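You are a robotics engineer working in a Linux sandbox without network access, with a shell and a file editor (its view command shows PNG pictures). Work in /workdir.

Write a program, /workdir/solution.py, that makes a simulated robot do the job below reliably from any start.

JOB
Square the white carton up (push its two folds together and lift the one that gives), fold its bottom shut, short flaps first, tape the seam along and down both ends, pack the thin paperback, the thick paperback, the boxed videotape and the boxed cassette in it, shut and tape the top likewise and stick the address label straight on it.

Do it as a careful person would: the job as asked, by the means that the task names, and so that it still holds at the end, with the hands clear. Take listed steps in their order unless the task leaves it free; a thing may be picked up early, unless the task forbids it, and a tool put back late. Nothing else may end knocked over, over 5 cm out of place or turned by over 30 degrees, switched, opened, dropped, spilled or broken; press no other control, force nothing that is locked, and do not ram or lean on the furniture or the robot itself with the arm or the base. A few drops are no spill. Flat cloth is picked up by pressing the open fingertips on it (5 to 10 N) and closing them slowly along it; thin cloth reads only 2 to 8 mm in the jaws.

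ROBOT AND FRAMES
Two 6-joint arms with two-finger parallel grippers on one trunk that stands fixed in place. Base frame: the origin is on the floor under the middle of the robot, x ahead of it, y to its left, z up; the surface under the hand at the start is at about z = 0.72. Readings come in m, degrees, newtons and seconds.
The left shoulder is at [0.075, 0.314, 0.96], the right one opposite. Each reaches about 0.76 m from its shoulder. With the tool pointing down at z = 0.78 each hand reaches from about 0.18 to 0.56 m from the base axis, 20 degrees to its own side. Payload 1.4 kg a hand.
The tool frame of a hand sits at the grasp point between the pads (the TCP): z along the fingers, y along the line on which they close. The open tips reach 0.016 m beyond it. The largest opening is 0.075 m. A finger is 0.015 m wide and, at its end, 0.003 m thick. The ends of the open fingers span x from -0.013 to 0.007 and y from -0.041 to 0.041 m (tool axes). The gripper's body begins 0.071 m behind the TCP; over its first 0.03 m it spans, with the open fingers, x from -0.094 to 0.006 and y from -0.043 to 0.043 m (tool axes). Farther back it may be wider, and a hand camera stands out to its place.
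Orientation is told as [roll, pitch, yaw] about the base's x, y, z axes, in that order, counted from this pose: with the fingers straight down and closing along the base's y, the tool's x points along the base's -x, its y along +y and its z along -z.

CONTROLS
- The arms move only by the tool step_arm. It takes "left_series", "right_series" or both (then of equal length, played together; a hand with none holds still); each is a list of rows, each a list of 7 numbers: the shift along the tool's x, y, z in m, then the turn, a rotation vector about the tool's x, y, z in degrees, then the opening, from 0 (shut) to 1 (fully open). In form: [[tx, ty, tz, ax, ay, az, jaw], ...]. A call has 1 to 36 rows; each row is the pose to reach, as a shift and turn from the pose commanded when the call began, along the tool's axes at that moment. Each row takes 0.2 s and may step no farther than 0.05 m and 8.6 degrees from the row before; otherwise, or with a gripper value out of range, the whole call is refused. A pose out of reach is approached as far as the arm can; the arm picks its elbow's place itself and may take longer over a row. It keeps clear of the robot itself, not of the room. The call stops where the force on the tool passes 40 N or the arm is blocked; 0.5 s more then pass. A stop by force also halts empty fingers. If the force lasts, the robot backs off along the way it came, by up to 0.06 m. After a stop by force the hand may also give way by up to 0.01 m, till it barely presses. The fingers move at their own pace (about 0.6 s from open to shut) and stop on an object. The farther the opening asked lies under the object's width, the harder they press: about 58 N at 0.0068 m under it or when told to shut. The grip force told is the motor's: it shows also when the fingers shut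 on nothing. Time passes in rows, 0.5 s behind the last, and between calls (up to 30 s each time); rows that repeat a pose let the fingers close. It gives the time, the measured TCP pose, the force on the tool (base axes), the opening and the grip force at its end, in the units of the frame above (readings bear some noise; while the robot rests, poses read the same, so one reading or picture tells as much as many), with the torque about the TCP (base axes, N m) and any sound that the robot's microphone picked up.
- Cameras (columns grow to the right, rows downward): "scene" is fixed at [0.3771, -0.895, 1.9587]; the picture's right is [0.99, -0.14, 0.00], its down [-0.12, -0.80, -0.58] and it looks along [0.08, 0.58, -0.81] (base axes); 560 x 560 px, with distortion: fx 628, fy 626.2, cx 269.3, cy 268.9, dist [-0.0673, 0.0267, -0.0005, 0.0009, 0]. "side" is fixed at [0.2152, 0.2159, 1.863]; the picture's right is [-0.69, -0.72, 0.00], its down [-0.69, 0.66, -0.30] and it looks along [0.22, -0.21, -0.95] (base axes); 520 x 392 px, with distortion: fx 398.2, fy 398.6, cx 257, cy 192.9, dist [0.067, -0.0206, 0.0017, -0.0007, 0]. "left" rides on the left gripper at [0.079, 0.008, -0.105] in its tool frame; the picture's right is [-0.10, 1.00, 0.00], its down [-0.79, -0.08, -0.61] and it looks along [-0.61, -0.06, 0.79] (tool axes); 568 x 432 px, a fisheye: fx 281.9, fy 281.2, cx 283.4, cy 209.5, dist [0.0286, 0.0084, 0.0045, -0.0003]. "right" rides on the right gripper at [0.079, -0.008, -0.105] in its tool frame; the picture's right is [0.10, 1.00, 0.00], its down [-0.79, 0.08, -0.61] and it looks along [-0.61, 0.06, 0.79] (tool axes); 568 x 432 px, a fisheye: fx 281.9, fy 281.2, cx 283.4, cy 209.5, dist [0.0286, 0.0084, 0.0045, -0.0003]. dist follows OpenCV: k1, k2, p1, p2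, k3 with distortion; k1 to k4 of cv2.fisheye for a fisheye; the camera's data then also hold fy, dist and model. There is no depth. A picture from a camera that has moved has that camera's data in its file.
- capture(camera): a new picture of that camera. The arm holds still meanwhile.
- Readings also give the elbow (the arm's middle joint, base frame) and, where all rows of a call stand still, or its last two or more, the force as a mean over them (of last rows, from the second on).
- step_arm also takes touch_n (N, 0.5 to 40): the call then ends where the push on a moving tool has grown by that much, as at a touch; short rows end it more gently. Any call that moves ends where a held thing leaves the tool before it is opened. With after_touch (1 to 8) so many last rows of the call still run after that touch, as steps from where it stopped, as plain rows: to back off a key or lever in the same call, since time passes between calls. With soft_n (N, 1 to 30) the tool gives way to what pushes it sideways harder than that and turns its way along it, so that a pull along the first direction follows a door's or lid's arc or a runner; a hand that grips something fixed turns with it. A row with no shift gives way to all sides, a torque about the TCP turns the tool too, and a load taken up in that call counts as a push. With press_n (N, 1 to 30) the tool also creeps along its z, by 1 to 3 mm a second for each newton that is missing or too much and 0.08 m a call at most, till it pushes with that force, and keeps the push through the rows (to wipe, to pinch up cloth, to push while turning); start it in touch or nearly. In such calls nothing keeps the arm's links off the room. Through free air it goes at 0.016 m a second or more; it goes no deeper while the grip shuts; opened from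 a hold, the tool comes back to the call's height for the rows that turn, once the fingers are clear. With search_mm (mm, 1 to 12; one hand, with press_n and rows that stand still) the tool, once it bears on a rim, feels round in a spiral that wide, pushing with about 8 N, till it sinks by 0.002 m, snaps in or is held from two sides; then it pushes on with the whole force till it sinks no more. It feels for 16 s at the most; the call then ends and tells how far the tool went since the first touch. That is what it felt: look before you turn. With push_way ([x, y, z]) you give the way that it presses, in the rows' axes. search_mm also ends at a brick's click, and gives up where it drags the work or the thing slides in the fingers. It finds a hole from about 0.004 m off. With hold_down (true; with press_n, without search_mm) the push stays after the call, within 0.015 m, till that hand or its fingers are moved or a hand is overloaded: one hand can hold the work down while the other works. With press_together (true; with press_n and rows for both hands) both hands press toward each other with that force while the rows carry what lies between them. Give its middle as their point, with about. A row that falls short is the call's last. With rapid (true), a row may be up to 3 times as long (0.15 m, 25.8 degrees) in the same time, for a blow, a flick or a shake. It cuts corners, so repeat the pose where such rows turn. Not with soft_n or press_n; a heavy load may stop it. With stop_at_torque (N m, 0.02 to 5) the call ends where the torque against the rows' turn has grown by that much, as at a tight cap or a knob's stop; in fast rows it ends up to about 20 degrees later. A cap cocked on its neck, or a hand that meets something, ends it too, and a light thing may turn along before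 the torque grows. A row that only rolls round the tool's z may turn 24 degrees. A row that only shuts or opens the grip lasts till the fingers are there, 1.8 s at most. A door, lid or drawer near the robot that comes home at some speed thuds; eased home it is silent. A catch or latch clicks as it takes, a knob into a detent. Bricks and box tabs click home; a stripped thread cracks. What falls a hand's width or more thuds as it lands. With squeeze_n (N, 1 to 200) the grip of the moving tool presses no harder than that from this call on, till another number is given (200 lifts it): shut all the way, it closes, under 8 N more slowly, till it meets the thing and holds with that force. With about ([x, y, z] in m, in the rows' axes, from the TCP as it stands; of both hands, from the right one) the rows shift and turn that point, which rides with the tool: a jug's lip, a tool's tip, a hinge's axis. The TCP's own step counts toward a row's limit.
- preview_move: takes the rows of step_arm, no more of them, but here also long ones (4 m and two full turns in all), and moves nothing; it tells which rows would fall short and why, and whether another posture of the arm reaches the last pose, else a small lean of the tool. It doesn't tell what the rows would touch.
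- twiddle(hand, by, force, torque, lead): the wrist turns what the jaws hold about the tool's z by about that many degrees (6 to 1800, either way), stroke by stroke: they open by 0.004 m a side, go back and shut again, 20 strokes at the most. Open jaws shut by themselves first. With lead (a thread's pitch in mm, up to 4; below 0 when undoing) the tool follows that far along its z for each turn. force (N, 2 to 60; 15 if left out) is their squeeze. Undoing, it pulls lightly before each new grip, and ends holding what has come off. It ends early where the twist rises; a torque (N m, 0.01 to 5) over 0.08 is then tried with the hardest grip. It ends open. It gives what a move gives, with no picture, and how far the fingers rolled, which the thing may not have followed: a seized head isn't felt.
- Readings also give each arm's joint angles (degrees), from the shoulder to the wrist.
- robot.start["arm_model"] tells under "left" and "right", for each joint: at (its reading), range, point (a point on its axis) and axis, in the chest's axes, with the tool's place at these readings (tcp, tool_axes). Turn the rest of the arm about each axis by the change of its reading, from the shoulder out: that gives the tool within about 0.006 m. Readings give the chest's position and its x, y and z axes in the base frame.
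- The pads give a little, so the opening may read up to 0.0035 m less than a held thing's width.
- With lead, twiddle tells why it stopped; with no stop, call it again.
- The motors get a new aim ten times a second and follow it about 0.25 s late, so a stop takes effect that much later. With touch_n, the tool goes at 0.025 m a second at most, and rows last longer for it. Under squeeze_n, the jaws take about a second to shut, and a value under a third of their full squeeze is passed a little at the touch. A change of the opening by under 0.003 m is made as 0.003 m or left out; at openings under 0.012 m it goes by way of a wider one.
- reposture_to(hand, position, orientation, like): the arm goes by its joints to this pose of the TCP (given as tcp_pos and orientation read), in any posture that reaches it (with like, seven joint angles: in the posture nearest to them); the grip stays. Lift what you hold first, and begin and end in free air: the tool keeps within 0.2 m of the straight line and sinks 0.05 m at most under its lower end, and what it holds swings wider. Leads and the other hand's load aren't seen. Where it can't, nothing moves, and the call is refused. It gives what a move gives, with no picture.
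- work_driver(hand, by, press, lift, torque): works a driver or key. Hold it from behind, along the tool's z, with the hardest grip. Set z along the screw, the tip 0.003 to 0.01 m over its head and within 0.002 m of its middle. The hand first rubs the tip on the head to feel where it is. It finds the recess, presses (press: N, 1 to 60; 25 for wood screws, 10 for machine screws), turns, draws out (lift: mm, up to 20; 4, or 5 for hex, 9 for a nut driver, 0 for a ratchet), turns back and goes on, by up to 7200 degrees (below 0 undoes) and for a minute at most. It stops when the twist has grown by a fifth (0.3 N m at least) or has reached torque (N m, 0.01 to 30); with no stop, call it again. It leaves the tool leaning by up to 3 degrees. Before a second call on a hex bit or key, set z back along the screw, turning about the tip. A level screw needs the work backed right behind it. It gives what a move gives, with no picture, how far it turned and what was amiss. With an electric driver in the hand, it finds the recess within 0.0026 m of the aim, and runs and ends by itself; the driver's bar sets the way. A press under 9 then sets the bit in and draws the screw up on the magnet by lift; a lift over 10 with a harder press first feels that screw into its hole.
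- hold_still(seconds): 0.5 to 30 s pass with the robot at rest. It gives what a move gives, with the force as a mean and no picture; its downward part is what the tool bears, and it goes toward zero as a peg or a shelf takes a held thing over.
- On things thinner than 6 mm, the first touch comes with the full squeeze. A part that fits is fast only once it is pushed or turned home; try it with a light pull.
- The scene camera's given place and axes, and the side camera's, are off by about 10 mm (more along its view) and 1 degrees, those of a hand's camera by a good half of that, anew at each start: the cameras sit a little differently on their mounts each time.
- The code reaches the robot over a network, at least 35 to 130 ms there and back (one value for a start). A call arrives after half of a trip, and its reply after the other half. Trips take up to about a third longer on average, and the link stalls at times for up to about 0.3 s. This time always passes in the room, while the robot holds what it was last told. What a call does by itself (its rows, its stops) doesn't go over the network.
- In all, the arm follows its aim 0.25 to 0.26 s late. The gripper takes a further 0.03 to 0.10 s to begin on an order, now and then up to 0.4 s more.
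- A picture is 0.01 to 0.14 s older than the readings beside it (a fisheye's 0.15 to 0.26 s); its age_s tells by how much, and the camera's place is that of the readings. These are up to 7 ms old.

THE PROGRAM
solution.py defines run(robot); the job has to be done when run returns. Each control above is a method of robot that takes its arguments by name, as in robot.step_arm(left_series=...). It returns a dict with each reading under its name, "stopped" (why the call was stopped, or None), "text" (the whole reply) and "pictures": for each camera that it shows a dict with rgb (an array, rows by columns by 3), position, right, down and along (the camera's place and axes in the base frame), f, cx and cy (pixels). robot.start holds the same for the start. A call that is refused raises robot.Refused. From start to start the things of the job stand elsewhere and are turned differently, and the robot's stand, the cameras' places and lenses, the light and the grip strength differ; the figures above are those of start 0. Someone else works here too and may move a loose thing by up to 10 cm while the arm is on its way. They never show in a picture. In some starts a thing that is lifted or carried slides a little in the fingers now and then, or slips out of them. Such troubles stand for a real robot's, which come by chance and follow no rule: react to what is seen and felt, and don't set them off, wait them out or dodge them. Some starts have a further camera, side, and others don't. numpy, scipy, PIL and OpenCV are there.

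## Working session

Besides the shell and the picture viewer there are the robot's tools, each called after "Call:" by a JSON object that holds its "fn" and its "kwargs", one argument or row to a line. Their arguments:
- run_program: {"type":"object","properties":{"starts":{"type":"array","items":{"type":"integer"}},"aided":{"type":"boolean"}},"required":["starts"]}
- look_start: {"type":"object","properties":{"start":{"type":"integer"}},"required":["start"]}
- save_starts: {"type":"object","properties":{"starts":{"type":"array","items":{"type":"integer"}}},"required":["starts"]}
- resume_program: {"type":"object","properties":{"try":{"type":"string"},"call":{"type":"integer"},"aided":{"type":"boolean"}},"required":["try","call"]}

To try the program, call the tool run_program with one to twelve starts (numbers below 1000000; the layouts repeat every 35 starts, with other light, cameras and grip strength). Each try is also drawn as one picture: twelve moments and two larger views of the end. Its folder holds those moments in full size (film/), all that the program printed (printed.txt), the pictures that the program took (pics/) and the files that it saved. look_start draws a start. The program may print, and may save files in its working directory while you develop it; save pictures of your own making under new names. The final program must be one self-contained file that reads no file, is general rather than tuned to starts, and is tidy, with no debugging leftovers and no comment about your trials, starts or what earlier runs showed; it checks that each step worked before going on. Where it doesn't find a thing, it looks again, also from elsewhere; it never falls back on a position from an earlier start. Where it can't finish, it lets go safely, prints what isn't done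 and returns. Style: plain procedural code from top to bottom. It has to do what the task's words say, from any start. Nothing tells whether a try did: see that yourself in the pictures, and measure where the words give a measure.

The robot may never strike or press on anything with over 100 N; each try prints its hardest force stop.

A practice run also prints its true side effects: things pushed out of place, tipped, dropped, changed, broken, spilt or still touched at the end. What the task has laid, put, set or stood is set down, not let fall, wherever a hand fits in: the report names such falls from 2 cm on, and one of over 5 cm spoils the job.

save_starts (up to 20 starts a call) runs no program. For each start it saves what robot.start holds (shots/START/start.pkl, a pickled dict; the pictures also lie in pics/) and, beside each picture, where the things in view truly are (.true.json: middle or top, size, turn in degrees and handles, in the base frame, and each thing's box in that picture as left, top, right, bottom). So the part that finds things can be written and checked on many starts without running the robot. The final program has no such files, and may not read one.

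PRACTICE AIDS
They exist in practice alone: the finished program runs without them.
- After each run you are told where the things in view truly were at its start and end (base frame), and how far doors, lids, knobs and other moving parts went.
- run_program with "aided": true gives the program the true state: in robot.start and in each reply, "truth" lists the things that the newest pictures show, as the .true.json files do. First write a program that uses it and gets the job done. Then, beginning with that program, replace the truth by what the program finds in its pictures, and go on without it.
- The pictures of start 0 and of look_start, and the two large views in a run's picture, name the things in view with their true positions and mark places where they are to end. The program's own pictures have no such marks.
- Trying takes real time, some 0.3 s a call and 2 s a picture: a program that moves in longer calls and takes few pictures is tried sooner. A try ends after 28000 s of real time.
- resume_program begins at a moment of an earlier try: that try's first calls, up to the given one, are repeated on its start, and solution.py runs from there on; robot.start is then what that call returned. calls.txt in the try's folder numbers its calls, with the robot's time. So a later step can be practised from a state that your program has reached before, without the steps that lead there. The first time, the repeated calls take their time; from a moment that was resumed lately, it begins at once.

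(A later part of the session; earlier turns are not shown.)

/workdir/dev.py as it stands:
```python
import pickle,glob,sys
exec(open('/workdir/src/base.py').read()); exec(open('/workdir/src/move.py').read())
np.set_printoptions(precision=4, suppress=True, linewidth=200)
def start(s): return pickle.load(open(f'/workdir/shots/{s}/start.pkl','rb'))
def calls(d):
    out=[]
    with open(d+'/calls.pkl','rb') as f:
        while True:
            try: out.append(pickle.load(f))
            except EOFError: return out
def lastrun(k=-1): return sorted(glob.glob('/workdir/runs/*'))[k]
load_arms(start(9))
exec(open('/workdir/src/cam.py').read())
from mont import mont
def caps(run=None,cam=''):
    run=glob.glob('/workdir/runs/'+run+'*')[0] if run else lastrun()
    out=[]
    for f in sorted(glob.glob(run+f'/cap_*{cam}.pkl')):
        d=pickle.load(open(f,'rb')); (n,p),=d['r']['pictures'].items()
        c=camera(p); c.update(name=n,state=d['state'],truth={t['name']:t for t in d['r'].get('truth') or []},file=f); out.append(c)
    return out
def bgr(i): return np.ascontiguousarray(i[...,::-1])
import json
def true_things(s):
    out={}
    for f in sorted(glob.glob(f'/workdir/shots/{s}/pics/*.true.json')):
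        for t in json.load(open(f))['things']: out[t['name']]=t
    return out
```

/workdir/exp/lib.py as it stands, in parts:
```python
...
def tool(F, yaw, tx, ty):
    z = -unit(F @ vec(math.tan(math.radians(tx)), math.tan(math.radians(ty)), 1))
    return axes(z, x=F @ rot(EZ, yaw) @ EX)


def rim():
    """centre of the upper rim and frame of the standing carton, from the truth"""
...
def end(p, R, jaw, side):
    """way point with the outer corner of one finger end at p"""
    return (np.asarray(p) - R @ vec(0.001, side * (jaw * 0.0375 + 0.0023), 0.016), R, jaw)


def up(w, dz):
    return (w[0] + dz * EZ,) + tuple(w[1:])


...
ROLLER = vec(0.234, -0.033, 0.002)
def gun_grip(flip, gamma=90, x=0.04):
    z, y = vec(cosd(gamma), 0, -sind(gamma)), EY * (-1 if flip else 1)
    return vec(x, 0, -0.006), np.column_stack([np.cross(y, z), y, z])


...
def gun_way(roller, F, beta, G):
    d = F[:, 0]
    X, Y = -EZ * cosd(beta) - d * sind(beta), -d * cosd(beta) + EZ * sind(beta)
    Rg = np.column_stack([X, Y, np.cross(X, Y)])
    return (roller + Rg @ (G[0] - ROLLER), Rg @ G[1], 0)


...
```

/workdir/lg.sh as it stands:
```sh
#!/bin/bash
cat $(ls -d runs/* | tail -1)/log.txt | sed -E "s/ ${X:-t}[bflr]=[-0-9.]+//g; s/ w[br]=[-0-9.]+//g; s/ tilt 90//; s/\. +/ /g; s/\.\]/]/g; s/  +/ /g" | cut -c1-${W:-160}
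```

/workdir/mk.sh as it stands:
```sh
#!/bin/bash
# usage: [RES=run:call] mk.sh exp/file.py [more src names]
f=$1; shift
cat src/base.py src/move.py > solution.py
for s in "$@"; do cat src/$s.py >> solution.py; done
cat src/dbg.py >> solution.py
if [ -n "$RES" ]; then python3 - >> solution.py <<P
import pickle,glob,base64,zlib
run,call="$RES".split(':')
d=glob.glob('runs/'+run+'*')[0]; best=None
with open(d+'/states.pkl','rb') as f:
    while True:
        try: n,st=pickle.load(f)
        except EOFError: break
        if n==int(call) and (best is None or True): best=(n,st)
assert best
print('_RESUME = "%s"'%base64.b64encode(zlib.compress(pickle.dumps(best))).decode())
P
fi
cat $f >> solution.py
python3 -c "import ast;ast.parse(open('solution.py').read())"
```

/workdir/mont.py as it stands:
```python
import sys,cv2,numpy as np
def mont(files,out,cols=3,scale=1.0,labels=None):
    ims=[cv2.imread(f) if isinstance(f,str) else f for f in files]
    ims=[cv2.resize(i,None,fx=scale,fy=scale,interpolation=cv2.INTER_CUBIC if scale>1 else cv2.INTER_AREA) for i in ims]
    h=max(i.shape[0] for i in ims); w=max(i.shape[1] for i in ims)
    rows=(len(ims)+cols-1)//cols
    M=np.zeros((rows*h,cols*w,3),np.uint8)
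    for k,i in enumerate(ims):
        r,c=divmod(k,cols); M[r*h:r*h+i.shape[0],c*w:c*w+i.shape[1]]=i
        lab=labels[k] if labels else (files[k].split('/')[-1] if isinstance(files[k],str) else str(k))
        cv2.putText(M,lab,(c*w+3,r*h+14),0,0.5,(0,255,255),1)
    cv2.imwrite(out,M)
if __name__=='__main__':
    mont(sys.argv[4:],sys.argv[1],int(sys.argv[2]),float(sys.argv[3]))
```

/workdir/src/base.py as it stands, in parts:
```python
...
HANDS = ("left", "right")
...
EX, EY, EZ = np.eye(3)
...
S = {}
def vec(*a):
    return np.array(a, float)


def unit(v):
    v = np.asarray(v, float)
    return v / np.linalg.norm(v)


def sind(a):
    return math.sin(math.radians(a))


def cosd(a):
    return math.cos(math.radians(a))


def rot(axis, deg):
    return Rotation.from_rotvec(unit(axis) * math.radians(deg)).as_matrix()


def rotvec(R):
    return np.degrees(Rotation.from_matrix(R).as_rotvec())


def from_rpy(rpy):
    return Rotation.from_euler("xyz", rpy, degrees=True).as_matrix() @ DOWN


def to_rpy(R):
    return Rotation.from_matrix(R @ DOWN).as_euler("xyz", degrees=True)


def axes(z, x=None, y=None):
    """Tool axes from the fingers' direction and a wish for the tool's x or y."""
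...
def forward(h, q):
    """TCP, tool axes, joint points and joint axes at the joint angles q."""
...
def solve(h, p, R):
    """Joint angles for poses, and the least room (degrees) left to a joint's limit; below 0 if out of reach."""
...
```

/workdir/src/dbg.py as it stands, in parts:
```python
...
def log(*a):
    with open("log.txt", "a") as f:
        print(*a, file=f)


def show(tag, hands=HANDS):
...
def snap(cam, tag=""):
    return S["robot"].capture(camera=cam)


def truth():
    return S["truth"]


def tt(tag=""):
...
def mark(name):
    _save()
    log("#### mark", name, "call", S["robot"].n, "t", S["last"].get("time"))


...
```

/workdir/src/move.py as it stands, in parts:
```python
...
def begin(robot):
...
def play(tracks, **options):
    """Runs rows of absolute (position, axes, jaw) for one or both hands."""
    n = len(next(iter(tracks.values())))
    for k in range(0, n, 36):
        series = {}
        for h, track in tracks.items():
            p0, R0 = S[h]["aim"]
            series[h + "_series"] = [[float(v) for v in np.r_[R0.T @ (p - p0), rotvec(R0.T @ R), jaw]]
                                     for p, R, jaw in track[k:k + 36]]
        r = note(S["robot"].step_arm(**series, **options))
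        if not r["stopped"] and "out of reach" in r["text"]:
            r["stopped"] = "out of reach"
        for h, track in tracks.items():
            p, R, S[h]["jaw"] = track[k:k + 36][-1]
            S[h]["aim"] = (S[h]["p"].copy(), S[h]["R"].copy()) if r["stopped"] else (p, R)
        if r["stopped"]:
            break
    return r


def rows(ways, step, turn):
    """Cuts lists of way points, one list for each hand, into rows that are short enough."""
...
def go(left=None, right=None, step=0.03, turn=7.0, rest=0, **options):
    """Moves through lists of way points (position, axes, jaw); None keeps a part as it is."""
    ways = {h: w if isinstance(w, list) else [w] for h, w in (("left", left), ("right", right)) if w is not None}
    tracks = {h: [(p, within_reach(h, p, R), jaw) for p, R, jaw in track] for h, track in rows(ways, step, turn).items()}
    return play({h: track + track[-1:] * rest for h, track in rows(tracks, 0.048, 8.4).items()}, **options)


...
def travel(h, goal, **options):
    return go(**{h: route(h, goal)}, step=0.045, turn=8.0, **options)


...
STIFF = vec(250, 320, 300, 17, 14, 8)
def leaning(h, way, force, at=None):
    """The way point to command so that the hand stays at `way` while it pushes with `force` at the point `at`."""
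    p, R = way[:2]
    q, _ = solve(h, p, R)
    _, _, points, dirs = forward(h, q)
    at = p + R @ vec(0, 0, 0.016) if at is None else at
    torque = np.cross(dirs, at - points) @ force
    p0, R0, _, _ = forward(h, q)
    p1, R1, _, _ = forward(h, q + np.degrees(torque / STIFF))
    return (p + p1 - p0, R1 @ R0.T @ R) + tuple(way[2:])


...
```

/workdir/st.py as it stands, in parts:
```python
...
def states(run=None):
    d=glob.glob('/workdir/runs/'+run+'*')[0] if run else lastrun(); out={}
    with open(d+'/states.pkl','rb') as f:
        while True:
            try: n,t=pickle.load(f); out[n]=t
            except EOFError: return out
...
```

View /workdir/v/a.png

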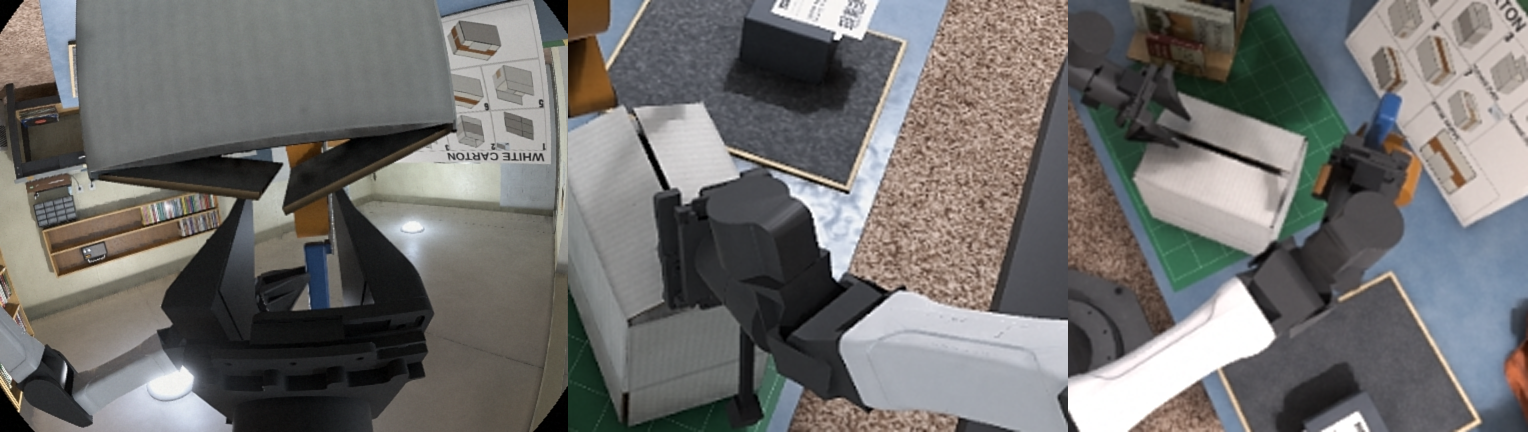

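```bash
cd /workdir; cat st.py; cat > /tmp/a.py <<'P'
exec(open('/workdir/dev.py').read())
exec(open('/workdir/src/move.py').read())
exec(open('/workdir/exp/lib.py').read())
from st import states
s=states('048')
for n in (114,116,117,121):
    st=s[n]; S.update(st)
    for h in HANDS: S[h]["rest"]=forward(h,vec(0,0,90,0,90,0))
    r=S['right']; qa,_=solve('right',*r['aim']); qm,_=solve('right',r['p'],r['R'])
    G=gun_grip(1,82,0.02)
    com=r['p']+r['R']@G[1].T@(vec(0.11,0.01,0)-G[0])
    _,_,pts,dirs=forward('right',qm)
    t=np.cross(dirs,com-pts)@(-EZ)
    print(n,'dq',np.round(qm-qa,1),'tq/N',np.round(t,3),'tq',np.round(np.radians(qm-qa)*STIFF,2), np.round(r['q']-qm,1),st['last'].get('right_wrist_torque'),r['force'])
P
python3 /tmp/a.py
```

```text
import pickle,glob,sys,os
exec(open('/workdir/dev.py').read()); exec(open('/workdir/exp/lib.py').read())
def states(run=None):
    d=glob.glob('/workdir/runs/'+run+'*')[0] if run else lastrun(); out={}
    with open(d+'/states.pkl','rb') as f:
        while True:
            try: n,t=pickle.load(f); out[n]=t
            except EOFError: return out
if __name__=='__main__':
    T=states(sys.argv[1]); c=vec(0.448,-0.004,0.922); F=frame(126)
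    for n in map(int,sys.argv[2:]):
        for h in HANDS:
            t=T[n][h]; print(n,h[0],'tip',np.round(1000*F.T@(t['p']+0.016*t['R'][:,2]-c)),'err',np.round(1000*F.T@(t['p']-t['aim'][0])),'rerr',np.round(F.T@rotvec(t['R']@t['aim'][1].T)),'F',np.round(F.T@t['force'],1))
114 dq [ 0.6  0.5  0.2 -1.3  2.9  0.8] tq/N [ 0.     0.262  0.214 -0.003  0.149 -0.002] tq [ 2.51  2.63  1.07 -0.38  0.71  0.12] [-0.1  0.  -0.   0.  -0.  -0. ] [-0.31, 0.05, -0.01] [-0.5 -0.6 -6.3]
116 dq [ 0.8  0.9 -0.4  4.4  2.6 -0.3] tq/N [ 0.     0.472  0.359  0.12   0.05  -0.049] tq [ 3.46  5.26 -1.91  1.3   0.65 -0.05] [-0.1 -0.1  0.1  0.1 -0.  -0. ] [-0.1, 0.08, -0.1] [-4.3 -1.1 -5.8]
117 dq [ 0.7  1.6 -0.9  6.6  1.8  0.2] tq/N [0.    0.544 0.434 0.182 0.022 0.   ] tq [ 2.89  9.21 -4.76  1.95  0.45  0.03] [-0.1 -0.1  0.1 -0.1  0.1  0.1] [-0.02, 0.27, -0.04] [10.3  1.1 -0.6]
121 dq [ 0.7  1.6 -0.9  6.6  1.8  0.2] tq/N [0.    0.544 0.434 0.182 0.022 0.   ] tq [ 2.89  9.21 -4.76  1.95  0.45  0.03] [-0.1 -0.1  0.1 -0.1  0.1  0.1] [-0.02, 0.27, -0.04] [10.3  1.1 -0.6]
```

```bash
cd /workdir; cat > /tmp/a.py <<'P'
exec(open('/workdir/dev.py').read())
from st import states
s=states('048')
for n in (110,111,112,113,121):
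    l=s[n]['left']; print(n,l['p'],to_rpy(l['R']),l['force'],'aim',l['aim'][0],to_rpy(l['aim'][1]))
print(s[121]['last']['text'][:3000].split('truth')[0])
P
python3 /tmp/a.py
```

```text
110 [0.4225 0.0673 0.9343] [ -0.5 -60.1 -47.4] [ 0.1  0.  15.7] aim [0.386  0.0926 0.8866] [ -5.5441 -46.0824 -42.0291]
111 [0.43   0.0635 0.9456] [  1.8 -63.  -49.5] [-0.4  0.7  2.5] aim [0.386  0.0926 0.8866] [ -5.5441 -46.0824 -42.0291]
112 [0.4363 0.0604 0.9551] [  4.3 -65.5 -51.8] [-0.1  0.   1. ] aim [0.386  0.0926 0.8866] [ -5.5441 -46.0824 -42.0291]
113 [0.4363 0.0604 0.9551] [  4.3 -65.5 -51.8] [-0.1  0.   1. ] aim [0.386  0.0926 0.8866] [ -5.5441 -46.0824 -42.0291]
121 [0.437  0.0598 0.9565] [  4.7 -65.8 -52.1] [1.3 0.1 2.2] aim [0.386  0.0926 0.8866] [ -5.5441 -46.0824 -42.0291]
time: 212.1
left_tcp_pos: [0.437, 0.0598, 0.9565]
left_orientation: [4.7, -65.8, -52.1]
left_wrist_force: [1.3, 0.1, 2.2]
left_wrist_torque: [0.0, 0.02, 0.02]
left_width: 0.0442
left_grasp_force: 0.6
left_joint angles: [26.7, 3.0, 0.0, 131.0, -18.5, 71.6, -10.7]
left_elbow: [0.09, 0.2848, 1.2239]
right_tcp_pos: [0.6199, -0.1414, 1.1118]
right_orientation: [15.8, -75.2, 25.3]
right_wrist_force: [10.3, 1.1, -0.6]
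right_wrist_torque: [-0.02, 0.27, -0.04]
right_width: 0.0218
right_grasp_force: 59.5
right_joint angles: [7.1, 24.7, 0.0, 75.1, 7.2, 56.8, -5.4]
right_elbow: [0.1889, -0.2838, 1.1999]
right joints allow a turn about the tool's z of: [120.0, -110.0]
chest position: [-0.0001, -0.0001, 0.96]
chest axes: [[1.0, 0.0, 0.0], [0.0, 1.0, 0.0], [0.0, 0.0, 1.0]]
stops so far: 5, the hardest at 57 N
```

```bash
cd /workdir; python3 - <<'P'
s=open('src/move.py').read()
s=s.replace('''        for h, track in tracks.items():
            p, R, S[h]["jaw"] = track[k:k + 36][-1]
            S[h]["aim"] = (S[h]["p"].copy(), S[h]["R"].copy()) if r["stopped"] else (p, R)
        if r["stopped"]:
            break
''','''        for h, track in tracks.items():
            p, R, S[h]["jaw"] = track[k:k + 36][-1]
            S[h]["aim"] = (p, R)
        if r["stopped"]:
            for h in HANDS if "passed its limit" in r["stopped"] else tracks:
                S[h]["aim"] = (S[h]["p"].copy(), S[h]["R"].copy())
            break
''')
s=s.replace('''    p1, R1, _, _ = forward(h, q + np.degrees(torque / STIFF))''','''    p1, R1, _, _ = forward(h, q + np.degrees(torque / STIFF) + S[h].get("bias", 0))''')
s+='''

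def steady(h, way, times=2):
    """Learns by how much the joints sag at a way point, and commands that much beyond it."""
    for _ in range(times):
        S[h]["bias"] = np.clip(S[h].get("bias", 0) + 0.85 * (solve(h, *way[:2])[0] - solve(h, S[h]["p"], S[h]["R"])[0]), -12, 12)
        go(**{h: leaning(h, way, np.zeros(3))}, step=0.015, rest=1)
'''
open('src/move.py','w').write(s)
P
cat >> exp/lib.py <<'P'


def true_grip():
    """the hand's pose in the gun's frame, from the truth"""
    g, r = truth()["blue tape gun"], S["right"]
    h = vec(*g["handles"][0]); u = unit(vec(*g["centre"]) - h)
    y = -r["R"][:, 1]; y = unit(y - u * (y @ u))
    Rg = np.column_stack([u, y, np.cross(u, y)]) @ rot(EZ, -math.degrees(math.atan2(0.018, 0.0925)))
    return Rg.T @ (r["p"] - h), Rg.T @ r["R"]


def roller(G):
    r = S["right"]
    return r["p"] + r["R"] @ G[1].T @ (ROLLER - G[0])
P
cat > exp/e14.py <<'P'


def run(robot):
    robot = begin(robot)
    S["left"]["aim"] = (vec(0.4363, 0.0604, 0.9551), from_rpy((4.3, -65.5, -51.8)))
    snap("side"); c, F = rim(); d, m = F[:, 0], F[:, 1]; c = c + 0.003 * EZ
    RL = tool(F, 0, 60, 0)
    def both(th, dz=0.0, N=0):
        jaw = min(1, (0.0768 - 0.053 * sind(th)) / 0.04)
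        return leaning("left", end(c + 0.075 * d + (0.053 * cosd(th) + 0.003 + dz) * EZ, RL, jaw, 0), -N * EZ)
    go(left=[both(th, N=N) for th, N in ((66, 9), (78, 14), (90, 18))], step=0.012)
    snap("side"); c, F = rim(); d, m = F[:, 0], F[:, 1]; c = c + 0.005 * EZ; tt("held")
    G = true_grip(); log("G", G[0], np.round(rotvec(G[1])))
    W = lambda s, z, beta: gun_way(c + s * d + z * EZ, F, beta, G)
    def at(tag, pics=True):
        if pics: snap("scene"); snap("left")
        snap("side"); tt(tag); g = true_grip()
        log("    roller", np.round(1000 * F.T @ (roller(G) - c)), np.round(1000 * F.T @ (roller(g) - c)), "F", np.round(F.T @ S["right"]["force"], 1), "q", np.round(S["right"]["q"]))
    Z = np.zeros(3)
    go(right=W(-0.155, -0.02, 3)); steady("right", W(-0.155, -0.055, 3)); at("down")
    G = true_grip(); steady("right", W(-0.15, -0.058, 3), 1); at("down2", False); mark("down")
    P = lambda s, z, beta, f: leaning("right", W(s, z, beta), f, c + s * d + z * EZ)
    go(right=P(-0.1255, -0.058, 3, 3 * d), step=0.008, rest=3); at("wall")
    go(right=[P(-0.1255, -0.003, 3, 3 * d)], step=0.008); at("edge")
    go(right=[P(-0.121, 0.008, 3, 2 * d - 3 * EZ), P(-0.11, 0.012, 5, 2 * d - 5 * EZ), P(-0.06, 0.012, 12, 2 * d - 5 * EZ)], step=0.008); at("top")
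    go(right=[P(0.0, 0.012, 15, 2 * d - 5 * EZ)], step=0.008); at("mid"); mark("mid")
P
cat exp/lib.py exp/e14.py > /tmp/x.py; RES=048:121 ./mk.sh /tmp/x.py
```

```text
(no output)
```

Call:
{"fn": "resume_program", "kwargs": {
  "try": "048_start9",
  "call": 121,
  "aided": true
}}

```text
start 9: the program ran to its end; ended at 231 s after 27 calls; force stops 2, the hardest at 42 N; side effects: post gun is still touched; post carton back bottom is still touched; post carton front bottom is still touched; picture: runs/049_start9/film.png
truly, at the start (base frame, m): white carton middle [0.495, 0.045, 0.722], turned -90.0 degrees; thin paperback middle [0.639, 0.417, 0.782], turned -132.0 degrees; white carton inside top [0.437, 0.045, 0.798], turned -90.0 degrees; thick paperback middle [0.601, 0.375, 0.783], turned -132.0 degrees; boxed videotape middle [0.561, 0.331, 0.78], turned -132.0 degrees; boxed cassette middle [0.525, 0.292, 0.763], turned -132.0 degrees; address label middle [0.445, -0.448, 0.803], turned -90.0 degrees; white carton back bottom flap middle [0.393, -0.105, 0.731], turned to 0.0 degrees (shut 90.0, open 0.0); white carton front bottom flap middle [0.393, 0.045, 0.722], turned to 0.0 degrees (shut 90.0, open 0.0); white carton left bottom flap middle [0.397, 0.08, 0.728], turned to 0.0 degrees (shut 90.0, open 0.0); white carton back wall middle [0.494, -0.105, 0.731], turned to 178.0 degrees (shut 90.0, open 0.0); white carton left wall middle [0.495, 0.08, 0.728], turned to 2.0 degrees (shut 90.0, open 0.0); white carton back top flap middle [0.596, -0.105, 0.731], turned to 0.0 degrees (shut 90.0, open 0.0); white carton front top flap middle [0.596, 0.045, 0.722], turned to 0.0 degrees (shut 90.0, open 0.0); white carton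 left top flap middle [0.592, 0.08, 0.728], turned to 0.0 degrees (shut 90.0, open 0.0); blue tape gun middle [0.508, -0.306, 0.757], turned 2.0 degrees
truly, at the end (base frame, m): white carton middle [0.426, -0.048, 0.859], turned -48.0 degrees; thin paperback middle [0.639, 0.417, 0.782], turned -132.0 degrees; white carton inside top [0.482, 0.004, 0.916], turned -48.0 degrees; thick paperback middle [0.601, 0.375, 0.783], turned -132.0 degrees; boxed videotape middle [0.561, 0.331, 0.78], turned -132.0 degrees; boxed cassette middle [0.525, 0.292, 0.763], turned -132.0 degrees; address label middle [0.445, -0.448, 0.803], turned -90.0 degrees; white carton left bottom flap middle [0.433, 0.058, 0.918], turned to 90.0 degrees (shut 90.0, open 0.0); white carton left wall middle [0.407, 0.087, 0.859], turned to 89.8 degrees (shut 90.0, open 0.0); white carton front bottom flap middle [0.454, -0.022, 0.922], turned to 90.3 degrees (shut 90.0, open 0.0); white carton back bottom flap middle [0.511, 0.03, 0.922], turned to 90.3 degrees (shut 90.0, open 0.0); blue tape gun middle [0.484, 0.011, 1.084], turned -44.0 degrees; white carton back wall middle [0.539, 0.056, 0.859], turned to 90.2 degrees (shut 90.0, open 0.0); white carton right bottom flap middle [0.532, -0.05, 0.918], turned to 90.0 degrees (shut 90.0, open 0.0); white carton left top flap middle [0.407, 0.087, 0.761], turned to -0.0 degrees (shut 90.0, open 0.0); white carton front top flap middle [0.426, -0.047, 0.758], turned to 1.2 degrees (shut 90.0, open 0.0)
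truly, parts that move: white carton back bottom flap turns from 90 (shut) to 0 (open) degrees: 0 at the start, 0 to 90.3 on the way, 90.3 at the end; white carton front bottom flap turns from 90 (shut) to 0 (open) degrees: 0 at the start, 0 to 90.3 on the way, 90.3 at the end; white carton left bottom flap turns from 90 (shut) to 0 (open) degrees: 0 at the start, 0 to 90 on the way, 90 at the end; white carton back wall turns from 90 (shut) to 0 (open) degrees: 178 at the start, 90.2 to 178 on the way, 90.2 at the end; white carton left wall turns from 90 (shut) to 0 (open) degrees: 2 at the start, 2 to 89.8 on the way, 89.8 at the end; white carton back top flap turns from 90 (shut) to 0 (open) degrees: 0 at the start, 0 to 0.8 on the way, 0.8 at the end; white carton front top flap turns from 90 (shut) to 0 (open) degrees: 0 at the start, 0 to 1.2 on the way, 1.2 at the end; white carton left top flap turns from 90 (shut) to 0 (open) degrees: 0 at the start, 0 to 0 on the way, -0 at the end
```

```bash
cd /workdir; ./lg.sh; python3 - <<'P'
import cv2,glob
import numpy as np
from mont import mont
d=sorted(glob.glob('runs/*'))[-1]+'/pics/'
L=sorted(glob.glob(d+'*_left.png'))[-4:]; Sc=sorted(glob.glob(d+'*_scene.png'))[-4:]
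a=np.hstack([cv2.imread(x)[0:300,90:480] for x in L]); b=np.hstack([cv2.resize(cv2.imread(x)[100:300,150:410],(390,300),interpolation=cv2.INTER_CUBIC) for x in Sc])
cv2.imwrite('v/a.png',np.vstack([a,b]))
P
```

```text
 T held t=214.9: C[0.426, -0.048, 0.859] yaw -48.0; bb=90.3 bf=90.3 bl=90 br=90 wl=89.8
G [0.0297 0.0041 0.0166] [178 -3 24]
 T down t=218.9: C[0.426, -0.048, 0.859] yaw -48.0; bb=90.3 bf=90.3 bl=90 br=90 wl=89.8
 roller [-161 -4 -59] [-159 -5 -59] F [ 1.9 0.2 -7.7] q [ 8 19 92 -3 59 -12]
 T down2 t=220.1: C[0.426, -0.048, 0.859] yaw -48.0; bb=90.3 bf=90.3 bl=90 br=90 wl=89.8
 roller [-153 -1 -59] [-156 -0 -59] F [-3.8 -6.7 -3.2] q [ 8 18 93 -3 58 -11]
#### mark down call 132 t 220.1
 T wall t=222.6: C[0.426, -0.048, 0.859] yaw -48.0; bb=90.3 bf=90.3 bl=90 br=90 wl=89.8
 roller [-116 4 -61] [-124 4 -61] F [-8.3 -5.7 -2.1] q [11 15 96 -3 60 -9]
 T edge t=224.8: C[0.426, -0.048, 0.859] yaw -48.0; bb=90.3 bf=90.3 bl=90 br=90 wl=89.8
 roller [-115 -3 -2] [-119 -2 0] F [-1.8 1.1 -6.7] q [12 15 84 8 60 -8]
 ~~ call 141 ['heard: rip, rip']
 T top t=228.4: C[0.426, -0.048, 0.859] yaw -48.0; bb=90.3 bf=90.3 bl=90 br=90 wl=89.8
 roller [-30 2 5] [-31 -1 10] F [-2.3 -5.3 4.1] q [ 26 5 93 8 74 -10]
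 ~~ call 145 ['heard: rip, rip']
 T mid t=231.0: C[0.426, -0.048, 0.859] yaw -48.0; bb=90.3 bf=90.3 bl=90 br=90 wl=89.8
 roller [28 -0 5] [31 -3 9] F [-1 -3.9 3.6] q [ 38 2 97 6 86 -10]
#### mark mid call 148 t 231.0
```

View /workdir/v/a.png

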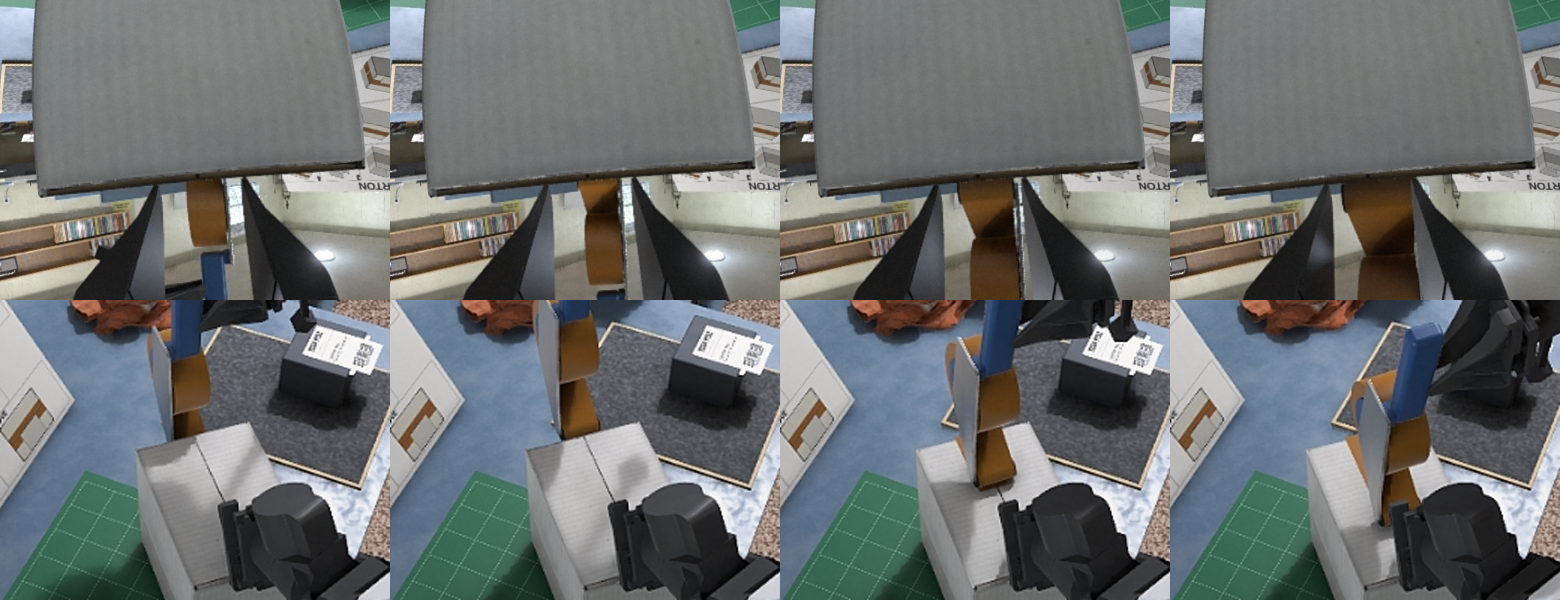

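```bash
cd /workdir; cat > exp/e15.py <<'P'


def run(robot):
    robot = begin(robot)
    snap("side"); c, F = rim(); d, m = F[:, 0], F[:, 1]; c = c + 0.005 * EZ
    G = true_grip()
    W = lambda s, z, beta: gun_way(c + s * d + z * EZ, F, beta, G)
    def at(tag, pics=True):
        if pics: snap("scene"); snap("left")
        snap("side"); tt(tag); g = true_grip()
        log("    roller", np.round(1000 * F.T @ (roller(G) - c)), np.round(1000 * F.T @ (roller(g) - c)), "F", np.round(F.T @ S["right"]["force"], 1), "q", np.round(S["right"]["q"]), "c", np.round(1000 * F.T @ (rim()[0] - c)))
    P = lambda s, z, beta, f: leaning("right", W(s, z, beta), f, c + s * d + z * EZ)
    RL = tool(F, 0, 60, 0)
    go(left=[end(c + 0.085 * d + 0.01 * EZ, RL, 0.6, 0), end(c + 0.16 * d + 0.03 * EZ, RL, 0.6, 0)]); tt("off")
    eye = c + 0.24 * d - 0.15 * m - 0.02 * EZ
    travel("left", (vec(0.28, 0.36, 0.9), axes(vec(0.45, -0.75, -0.5), x=-EZ), 1)); at("away")
    go(right=[P(0.05, 0.012, 30, -5 * EZ), P(0.105, 0.012, 45, -4 * EZ)], step=0.008); at("end"); mark("end")
    go(right=[P(0.118, 0.01, 45, -2 * EZ), P(0.124, 0.002, 45, -1 * EZ), P(0.124, -0.02, 45, -0.5 * d)], step=0.006); at("round")
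    go(right=[P(0.122, -0.06, 45, -0.5 * d)], step=0.006); at("down"); mark("down")
    go(right=[P(0.13, -0.06, 30, 0 * d)], step=0.006, turn=3); at("tilt")
    go(right=[P(0.14, -0.06, 15, 0 * d)], step=0.006, turn=3); at("tilt2")
P
cat exp/lib.py exp/e15.py > /tmp/x.py; RES=049:148 ./mk.sh /tmp/x.py
```

```text
(no output)
```

Call:
{"fn": "resume_program", "kwargs": {
  "try": "049_start9",
  "call": 148,
  "aided": true
}}

```text
start 9: the program ran to its end; ended at 253 s after 26 calls; force stops 0; side effects: post gun is still touched; picture: runs/050_start9/film.png
truly, at the start (base frame, m): white carton middle [0.495, 0.045, 0.722], turned -90.0 degrees; thin paperback middle [0.639, 0.417, 0.782], turned -132.0 degrees; white carton inside top [0.437, 0.045, 0.798], turned -90.0 degrees; thick paperback middle [0.601, 0.375, 0.783], turned -132.0 degrees; boxed videotape middle [0.561, 0.331, 0.78], turned -132.0 degrees; boxed cassette middle [0.525, 0.292, 0.763], turned -132.0 degrees; address label middle [0.445, -0.448, 0.803], turned -90.0 degrees; white carton back bottom flap middle [0.393, -0.105, 0.731], turned to 0.0 degrees (shut 90.0, open 0.0); white carton front bottom flap middle [0.393, 0.045, 0.722], turned to 0.0 degrees (shut 90.0, open 0.0); white carton left bottom flap middle [0.397, 0.08, 0.728], turned to 0.0 degrees (shut 90.0, open 0.0); white carton back wall middle [0.494, -0.105, 0.731], turned to 178.0 degrees (shut 90.0, open 0.0); white carton left wall middle [0.495, 0.08, 0.728], turned to 2.0 degrees (shut 90.0, open 0.0); white carton back top flap middle [0.596, -0.105, 0.731], turned to 0.0 degrees (shut 90.0, open 0.0); white carton front top flap middle [0.596, 0.045, 0.722], turned to 0.0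 degrees (shut 90.0, open 0.0); white carton left top flap middle [0.592, 0.08, 0.728], turned to 0.0 degrees (shut 90.0, open 0.0); blue tape gun middle [0.508, -0.306, 0.757], turned 2.0 degrees
truly, at the end (base frame, m): white carton middle [0.43, -0.052, 0.859], turned -47.0 degrees; thin paperback middle [0.639, 0.417, 0.782], turned -132.0 degrees; white carton inside top [0.486, 0.0, 0.916], turned -47.0 degrees; thick paperback middle [0.601, 0.375, 0.783], turned -132.0 degrees; boxed videotape middle [0.561, 0.331, 0.78], turned -132.0 degrees; boxed cassette middle [0.525, 0.292, 0.763], turned -132.0 degrees; address label middle [0.445, -0.448, 0.803], turned -90.0 degrees; blue tape gun middle [0.397, 0.111, 1.015], turned -41.0 degrees; white carton left bottom flap middle [0.437, 0.054, 0.918], turned to 89.9 degrees (shut 90.0, open 0.0); white carton left wall middle [0.411, 0.082, 0.859], turned to 89.8 degrees (shut 90.0, open 0.0); white carton front bottom flap middle [0.458, -0.027, 0.922], turned to 90.2 degrees (shut 90.0, open 0.0); white carton back bottom flap middle [0.515, 0.026, 0.922], turned to 90.2 degrees (shut 90.0, open 0.0); white carton right bottom flap middle [0.536, -0.055, 0.918], turned to 89.9 degrees (shut 90.0, open 0.0); white carton back wall middle [0.543, 0.051, 0.859], turned to 90.2 degrees (shut 90.0, open 0.0); white carton left top flap middle [0.411, 0.082, 0.762], turned to -0.0 degrees (shut 90.0, open 0.0); order rack middle [0.582, 0.355, 0.735], turned -132.0 degrees
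truly, parts that move: white carton back bottom flap turns from 90 (shut) to 0 (open) degrees: 0 at the start, 0 to 90.3 on the way, 90.2 at the end; white carton front bottom flap turns from 90 (shut) to 0 (open) degrees: 0 at the start, 0 to 90.3 on the way, 90.2 at the end; white carton left bottom flap turns from 90 (shut) to 0 (open) degrees: 0 at the start, 0 to 90 on the way, 89.9 at the end; white carton back wall turns from 90 (shut) to 0 (open) degrees: 178 at the start, 90.2 to 178 on the way, 90.2 at the end; white carton left wall turns from 90 (shut) to 0 (open) degrees: 2 at the start, 2 to 89.8 on the way, 89.8 at the end; white carton back top flap turns from 90 (shut) to 0 (open) degrees: 0 at the start, 0 to 1.5 on the way, 1.5 at the end; white carton front top flap turns from 90 (shut) to 0 (open) degrees: 0 at the start, 0 to 1.2 on the way, 1.2 at the end; white carton left top flap turns from 90 (shut) to 0 (open) degrees: 0 at the start, 0 to 0 on the way, -0 at the end
```

```bash
cd /workdir; ./lg.sh; cat > two.sh <<'Q'
#!/bin/bash
# two.sh n camA x0 y0 x1 y1 camB x0 y0 x1 y1 : last n pictures of two cameras in two rows
python3 - "$@" <<'P'
import cv2,glob,sys,os
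import numpy as np
d=(os.environ.get('RUN') or sorted(glob.glob('runs/*'))[-1])+'/pics/'
n=int(sys.argv[1]); a=sys.argv[2:]; w=min(500,1560//n); rows=[]
for i in range(0,len(a),5):
    x0,y0,x1,y1=map(int,a[i+1:i+5]); f=sorted(glob.glob(d+'*_'+a[i]+'.png'))[-n:]
    rows.append(np.hstack([cv2.resize(cv2.imread(x)[y0:y1,x0:x1],(w,int(w*(y1-y0)/(x1-x0))),interpolation=cv2.INTER_CUBIC if w>x1-x0 else cv2.INTER_AREA) for x in f]))
cv2.imwrite('v/a.png',np.vstack(rows))
P
Q
chmod +x two.sh; ./two.sh 6 left 90 0 480 300 scene 150 100 410 380
```

```text
 T off t=233.1: C[0.426, -0.048, 0.859] yaw -48.0; bb=90.3 bf=90.3 bl=90 br=90 wl=89.8
 T away t=237.7: C[0.426, -0.048, 0.859] yaw -48.0; bb=90.3 bf=90.3 bl=90 br=90 wl=89.8
 roller [31 -3 9] [33 -4 10] F [-0.7 -3.2 2.7] q [ 38 2 97 6 86 -10] c [ 0 0 -5]
 ~~ call 155 ['heard: rip, rip, rip']
 T end t=243.7: C[0.426, -0.048, 0.859] yaw -48.0; bb=90.2 bf=90.3 bl=90 br=90 wl=89.8
 roller [133 -7 -11] [137 -6 -13] F [-4.2 5.5 -6.9] q [ 74 15 95 -5 128 -28] c [ 0 0 -5]
#### mark end call 158 t 243.7
 T round t=246.1: C[0.426, -0.048, 0.859] yaw -48.0; bb=90.2 bf=90.3 bl=90 br=90 wl=89.8
 roller [136 -6 -29] [140 -5 -31] F [-0.1 -0.1 -0.8] q [ 76 18 97 -10 131 -31] c [ 0 0 -5]
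 T down t=248.3: C[0.426, -0.048, 0.859] yaw -48.0; bb=90.2 bf=90.3 bl=90 br=90 wl=89.8
 roller [134 -5 -68] [139 -8 -70] F [ 0.8 1.4 -0.8] q [ 75 21 103 -19 131 -31] c [ 0 0 -5]
#### mark down call 166 t 248.3
 T tilt t=250.7: C[0.426, -0.048, 0.859] yaw -48.0; bb=90.2 bf=90.3 bl=90 br=90 wl=89.8
 roller [139 -8 -62] [148 -9 -68] F [ 1.1 -2.7 -6 ] q [ 69 13 105 -13 122 -19] c [ 0 0 -5]
 T tilt2 t=253.1: C[0.43, -0.052, 0.859] yaw -47.0; bb=90.2 bf=90.2 bl=89.9 br=89.9 wl=89.8
 roller [149 -10 -57] [157 -10 -60] F [ 3.3 -5.5 -1.9] q [ 60 7 109 -11 110 -8] c [-4 -0 -5]
```

View /workdir/v/a.png

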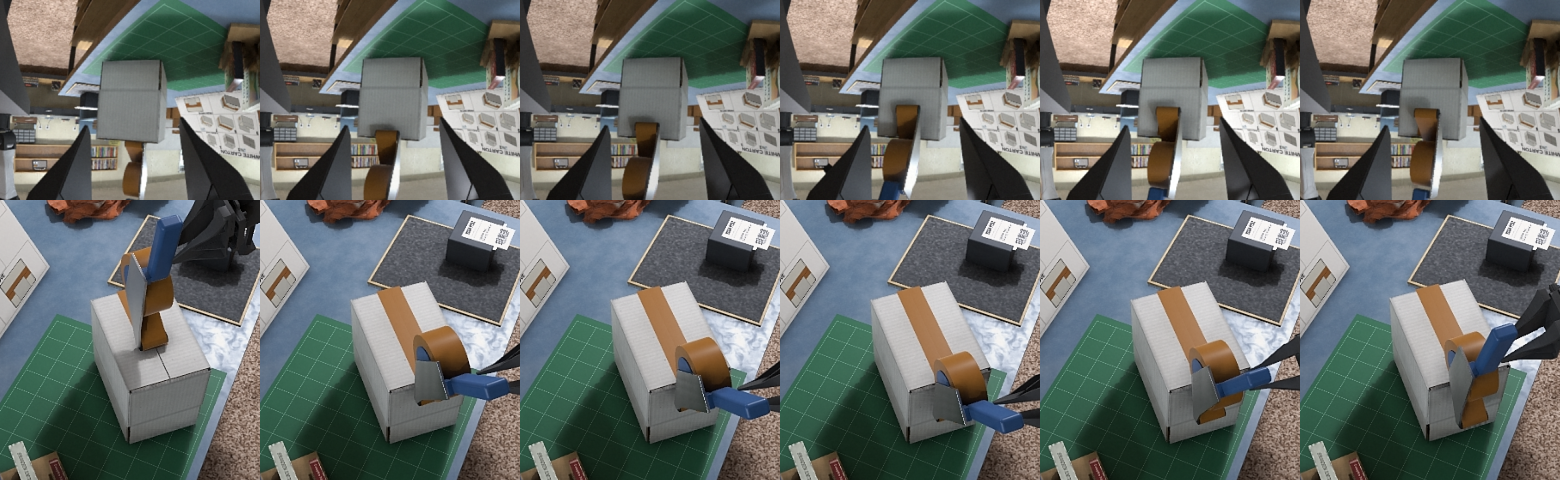

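```bash
cd /workdir; ./two.sh 3 left 220 110 360 250 scene 230 230 370 350
```

```text
(no output)
```

View /workdir/v/a.png

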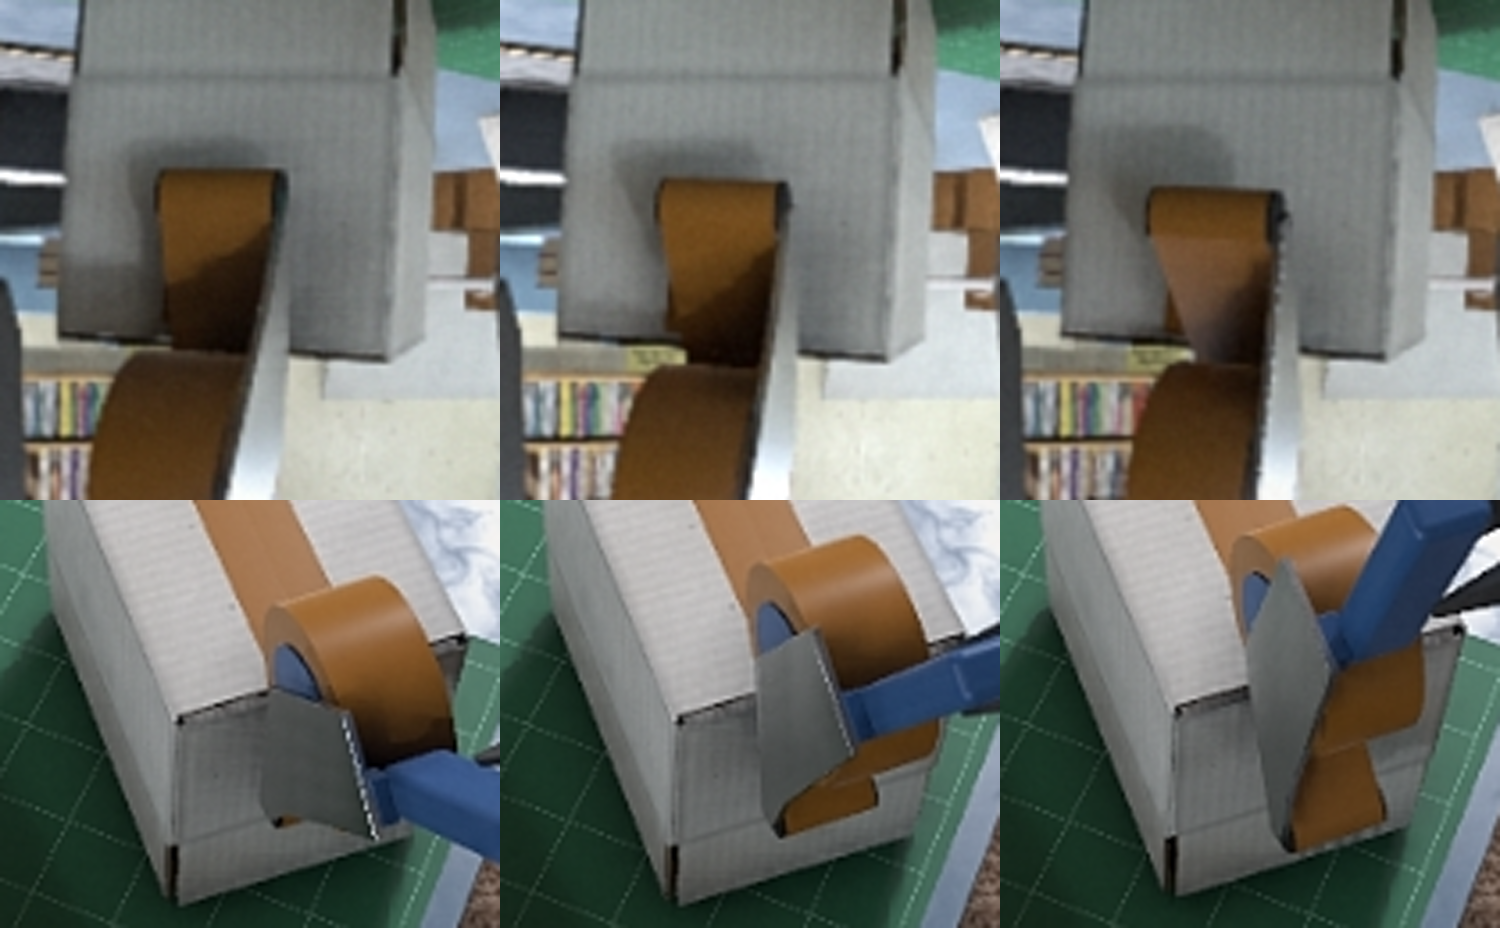

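```bash
cd /workdir; cat dev.py; ls runs/*/pics/*_right.png | awk -F/ '{print $2}' | uniq -c | head -20; ls v | head -30
```

```text
import pickle,glob,sys
exec(open('/workdir/src/base.py').read()); exec(open('/workdir/src/move.py').read())
np.set_printoptions(precision=4, suppress=True, linewidth=200)
def start(s): return pickle.load(open(f'/workdir/shots/{s}/start.pkl','rb'))
def calls(d):
    out=[]
    with open(d+'/calls.pkl','rb') as f:
        while True:
            try: out.append(pickle.load(f))
            except EOFError: return out
def lastrun(k=-1): return sorted(glob.glob('/workdir/runs/*'))[k]
load_arms(start(9))
exec(open('/workdir/src/cam.py').read())
from mont import mont
def caps(run=None,cam=''):
    run=glob.glob('/workdir/runs/'+run+'*')[0] if run else lastrun()
    out=[]
    for f in sorted(glob.glob(run+f'/cap_*{cam}.pkl')):
        d=pickle.load(open(f,'rb')); (n,p),=d['r']['pictures'].items()
        c=camera(p); c.update(name=n,state=d['state'],truth={t['name']:t for t in d['r'].get('truth') or []},file=f); out.append(c)
    return out
def bgr(i): return np.ascontiguousarray(i[...,::-1])
import json
def true_things(s):
    out={}
    for f in sorted(glob.glob(f'/workdir/shots/{s}/pics/*.true.json')):
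        for t in json.load(open(f))['things']: out[t['name']]=t
    return out
      6 003_start9
      3 004_start9
      1 005_start9
      1 006_start9
      1 007_start9
      4 008_start9
      1 009_start28
      1 010_start8
      1 011_start9
      1 012_start9
      8 017_start9
      1 019_start9
      1 022_start9
      1 023_start9
      1 037_start9
      3 048_start9
a.png
b.png
```

```bash
cd /workdir; cat > exp/e16.py <<'P'


def look_pose(h, eye, target, xw):
    along = unit(np.asarray(target) - eye)
    R = axes(along, x=xw) @ rot(EY, 37.7)
    return (np.asarray(eye) - R @ vec(0.079, 0.008 if h == "left" else -0.008, -0.105), R, 1)


def run(robot):
    robot = begin(robot)
    n = vec(0.416 + 0.215, -0.327 - 0.012, 0.765)
    for eye, xw in ((n + vec(0, 0, 0.115), -EX), (n + vec(-0.01, 0.075, 0.1), -EX), (n + vec(-0.01, -0.075, 0.1), -EX)):
        w = look_pose("right", eye, eye + (n - eye) + vec(-0.045, 0, 0), xw)
        log(solve("right", *w[:2]))
        w = (w[0] + 0.02 * EZ, w[1], 1)
        travel("right", w); snap("right"); show("x", ["right"])
P
cat exp/lib.py exp/e16.py > /tmp/x.py; ./mk.sh /tmp/x.py; python3 - <<'P'
exec(open('/workdir/dev.py').read())
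exec(open('/workdir/exp/e16.py').read())
n = vec(0.416 + 0.215, -0.327 - 0.012, 0.765)
for xw in (-EX,EX,EY,-EY):
  for eye in (n + vec(0, 0, 0.135),n + vec(-0.01, 0.075, 0.12),n + vec(-0.01, -0.075, 0.12)):
   for dx in (-0.05,0,0.05):
    w=look_pose('right',eye,n+vec(dx,0,0),xw); q,r=solve('right',*w[:2])
    if r>3: print(xw,eye-n,dx,w[0],np.round(q),round(float(r)))
P
```

```text
[-0. -1. -0.] [-0.01  -0.075  0.12 ] 0.05 [ 0.6655 -0.3514  0.7781] [  2.  67.  55.  32.  99. -88.] 21
```

```bash
cd /workdir; cat > exp/e16.py <<'P'


def run(robot):
    robot = begin(robot)
    for p, z, x in (((0.615, -0.37, 0.83), (0.45, 0.35, -1), -EY), ((0.615, -0.30, 0.83), (0.45, -0.35, -1), EY), ((0.61, -0.345, 0.80), (0.4, 0, -1), EY)):
        w = (vec(*p), axes(z, x=x), 1)
        log(solve("right", *w[:2]))
        travel("right", up(w, 0.05)); go(right=w); snap("right"); show("x", ["right"]); go(right=up(w, 0.07))
P
sed -i 's/(0.61, -0.345, 0.80), (0.4, 0, -1), EY/(0.60, -0.40, 0.81), (0.4, 0.1, -1), EY/' exp/e16.py
cat exp/lib.py exp/e16.py > /tmp/x.py; ./mk.sh /tmp/x.py; python3 - <<'P'
exec(open('/workdir/dev.py').read())
for p, z, x in (((0.615, -0.37, 0.83), (0.45, 0.35, -1), -EY), ((0.615, -0.30, 0.83), (0.45, -0.35, -1), EY), ((0.60, -0.40, 0.81), (0.4, 0.1, -1), EY)):
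    R=axes(z,x=x); print(solve('right',vec(*p),R), vec(*p)+R@vec(0.079,0,-0.105), R@vec(-0.61,0,0.79))
P
```

```text
(array([ -9.205 ,  50.228 ,  70.3935,  38.1878,  68.7413, -99.0146]), array(18.9854)) [ 0.5838 -0.4772  0.8993] [ 0.2327  0.8213 -0.5172]
(array([  1.0405,  48.0224,  74.7663,  33.2641, 108.1242,  90.9909]), array(27.0091)) [ 0.5838 -0.1928  0.8993] [ 0.2327 -0.8213 -0.5172]
(array([-18.325 ,  56.7006,  64.3712,  39.7023,  78.2176,  72.6567]), array(30.6164)) [ 0.5585 -0.331   0.9139] [ 0.3131 -0.5344 -0.7827]
```

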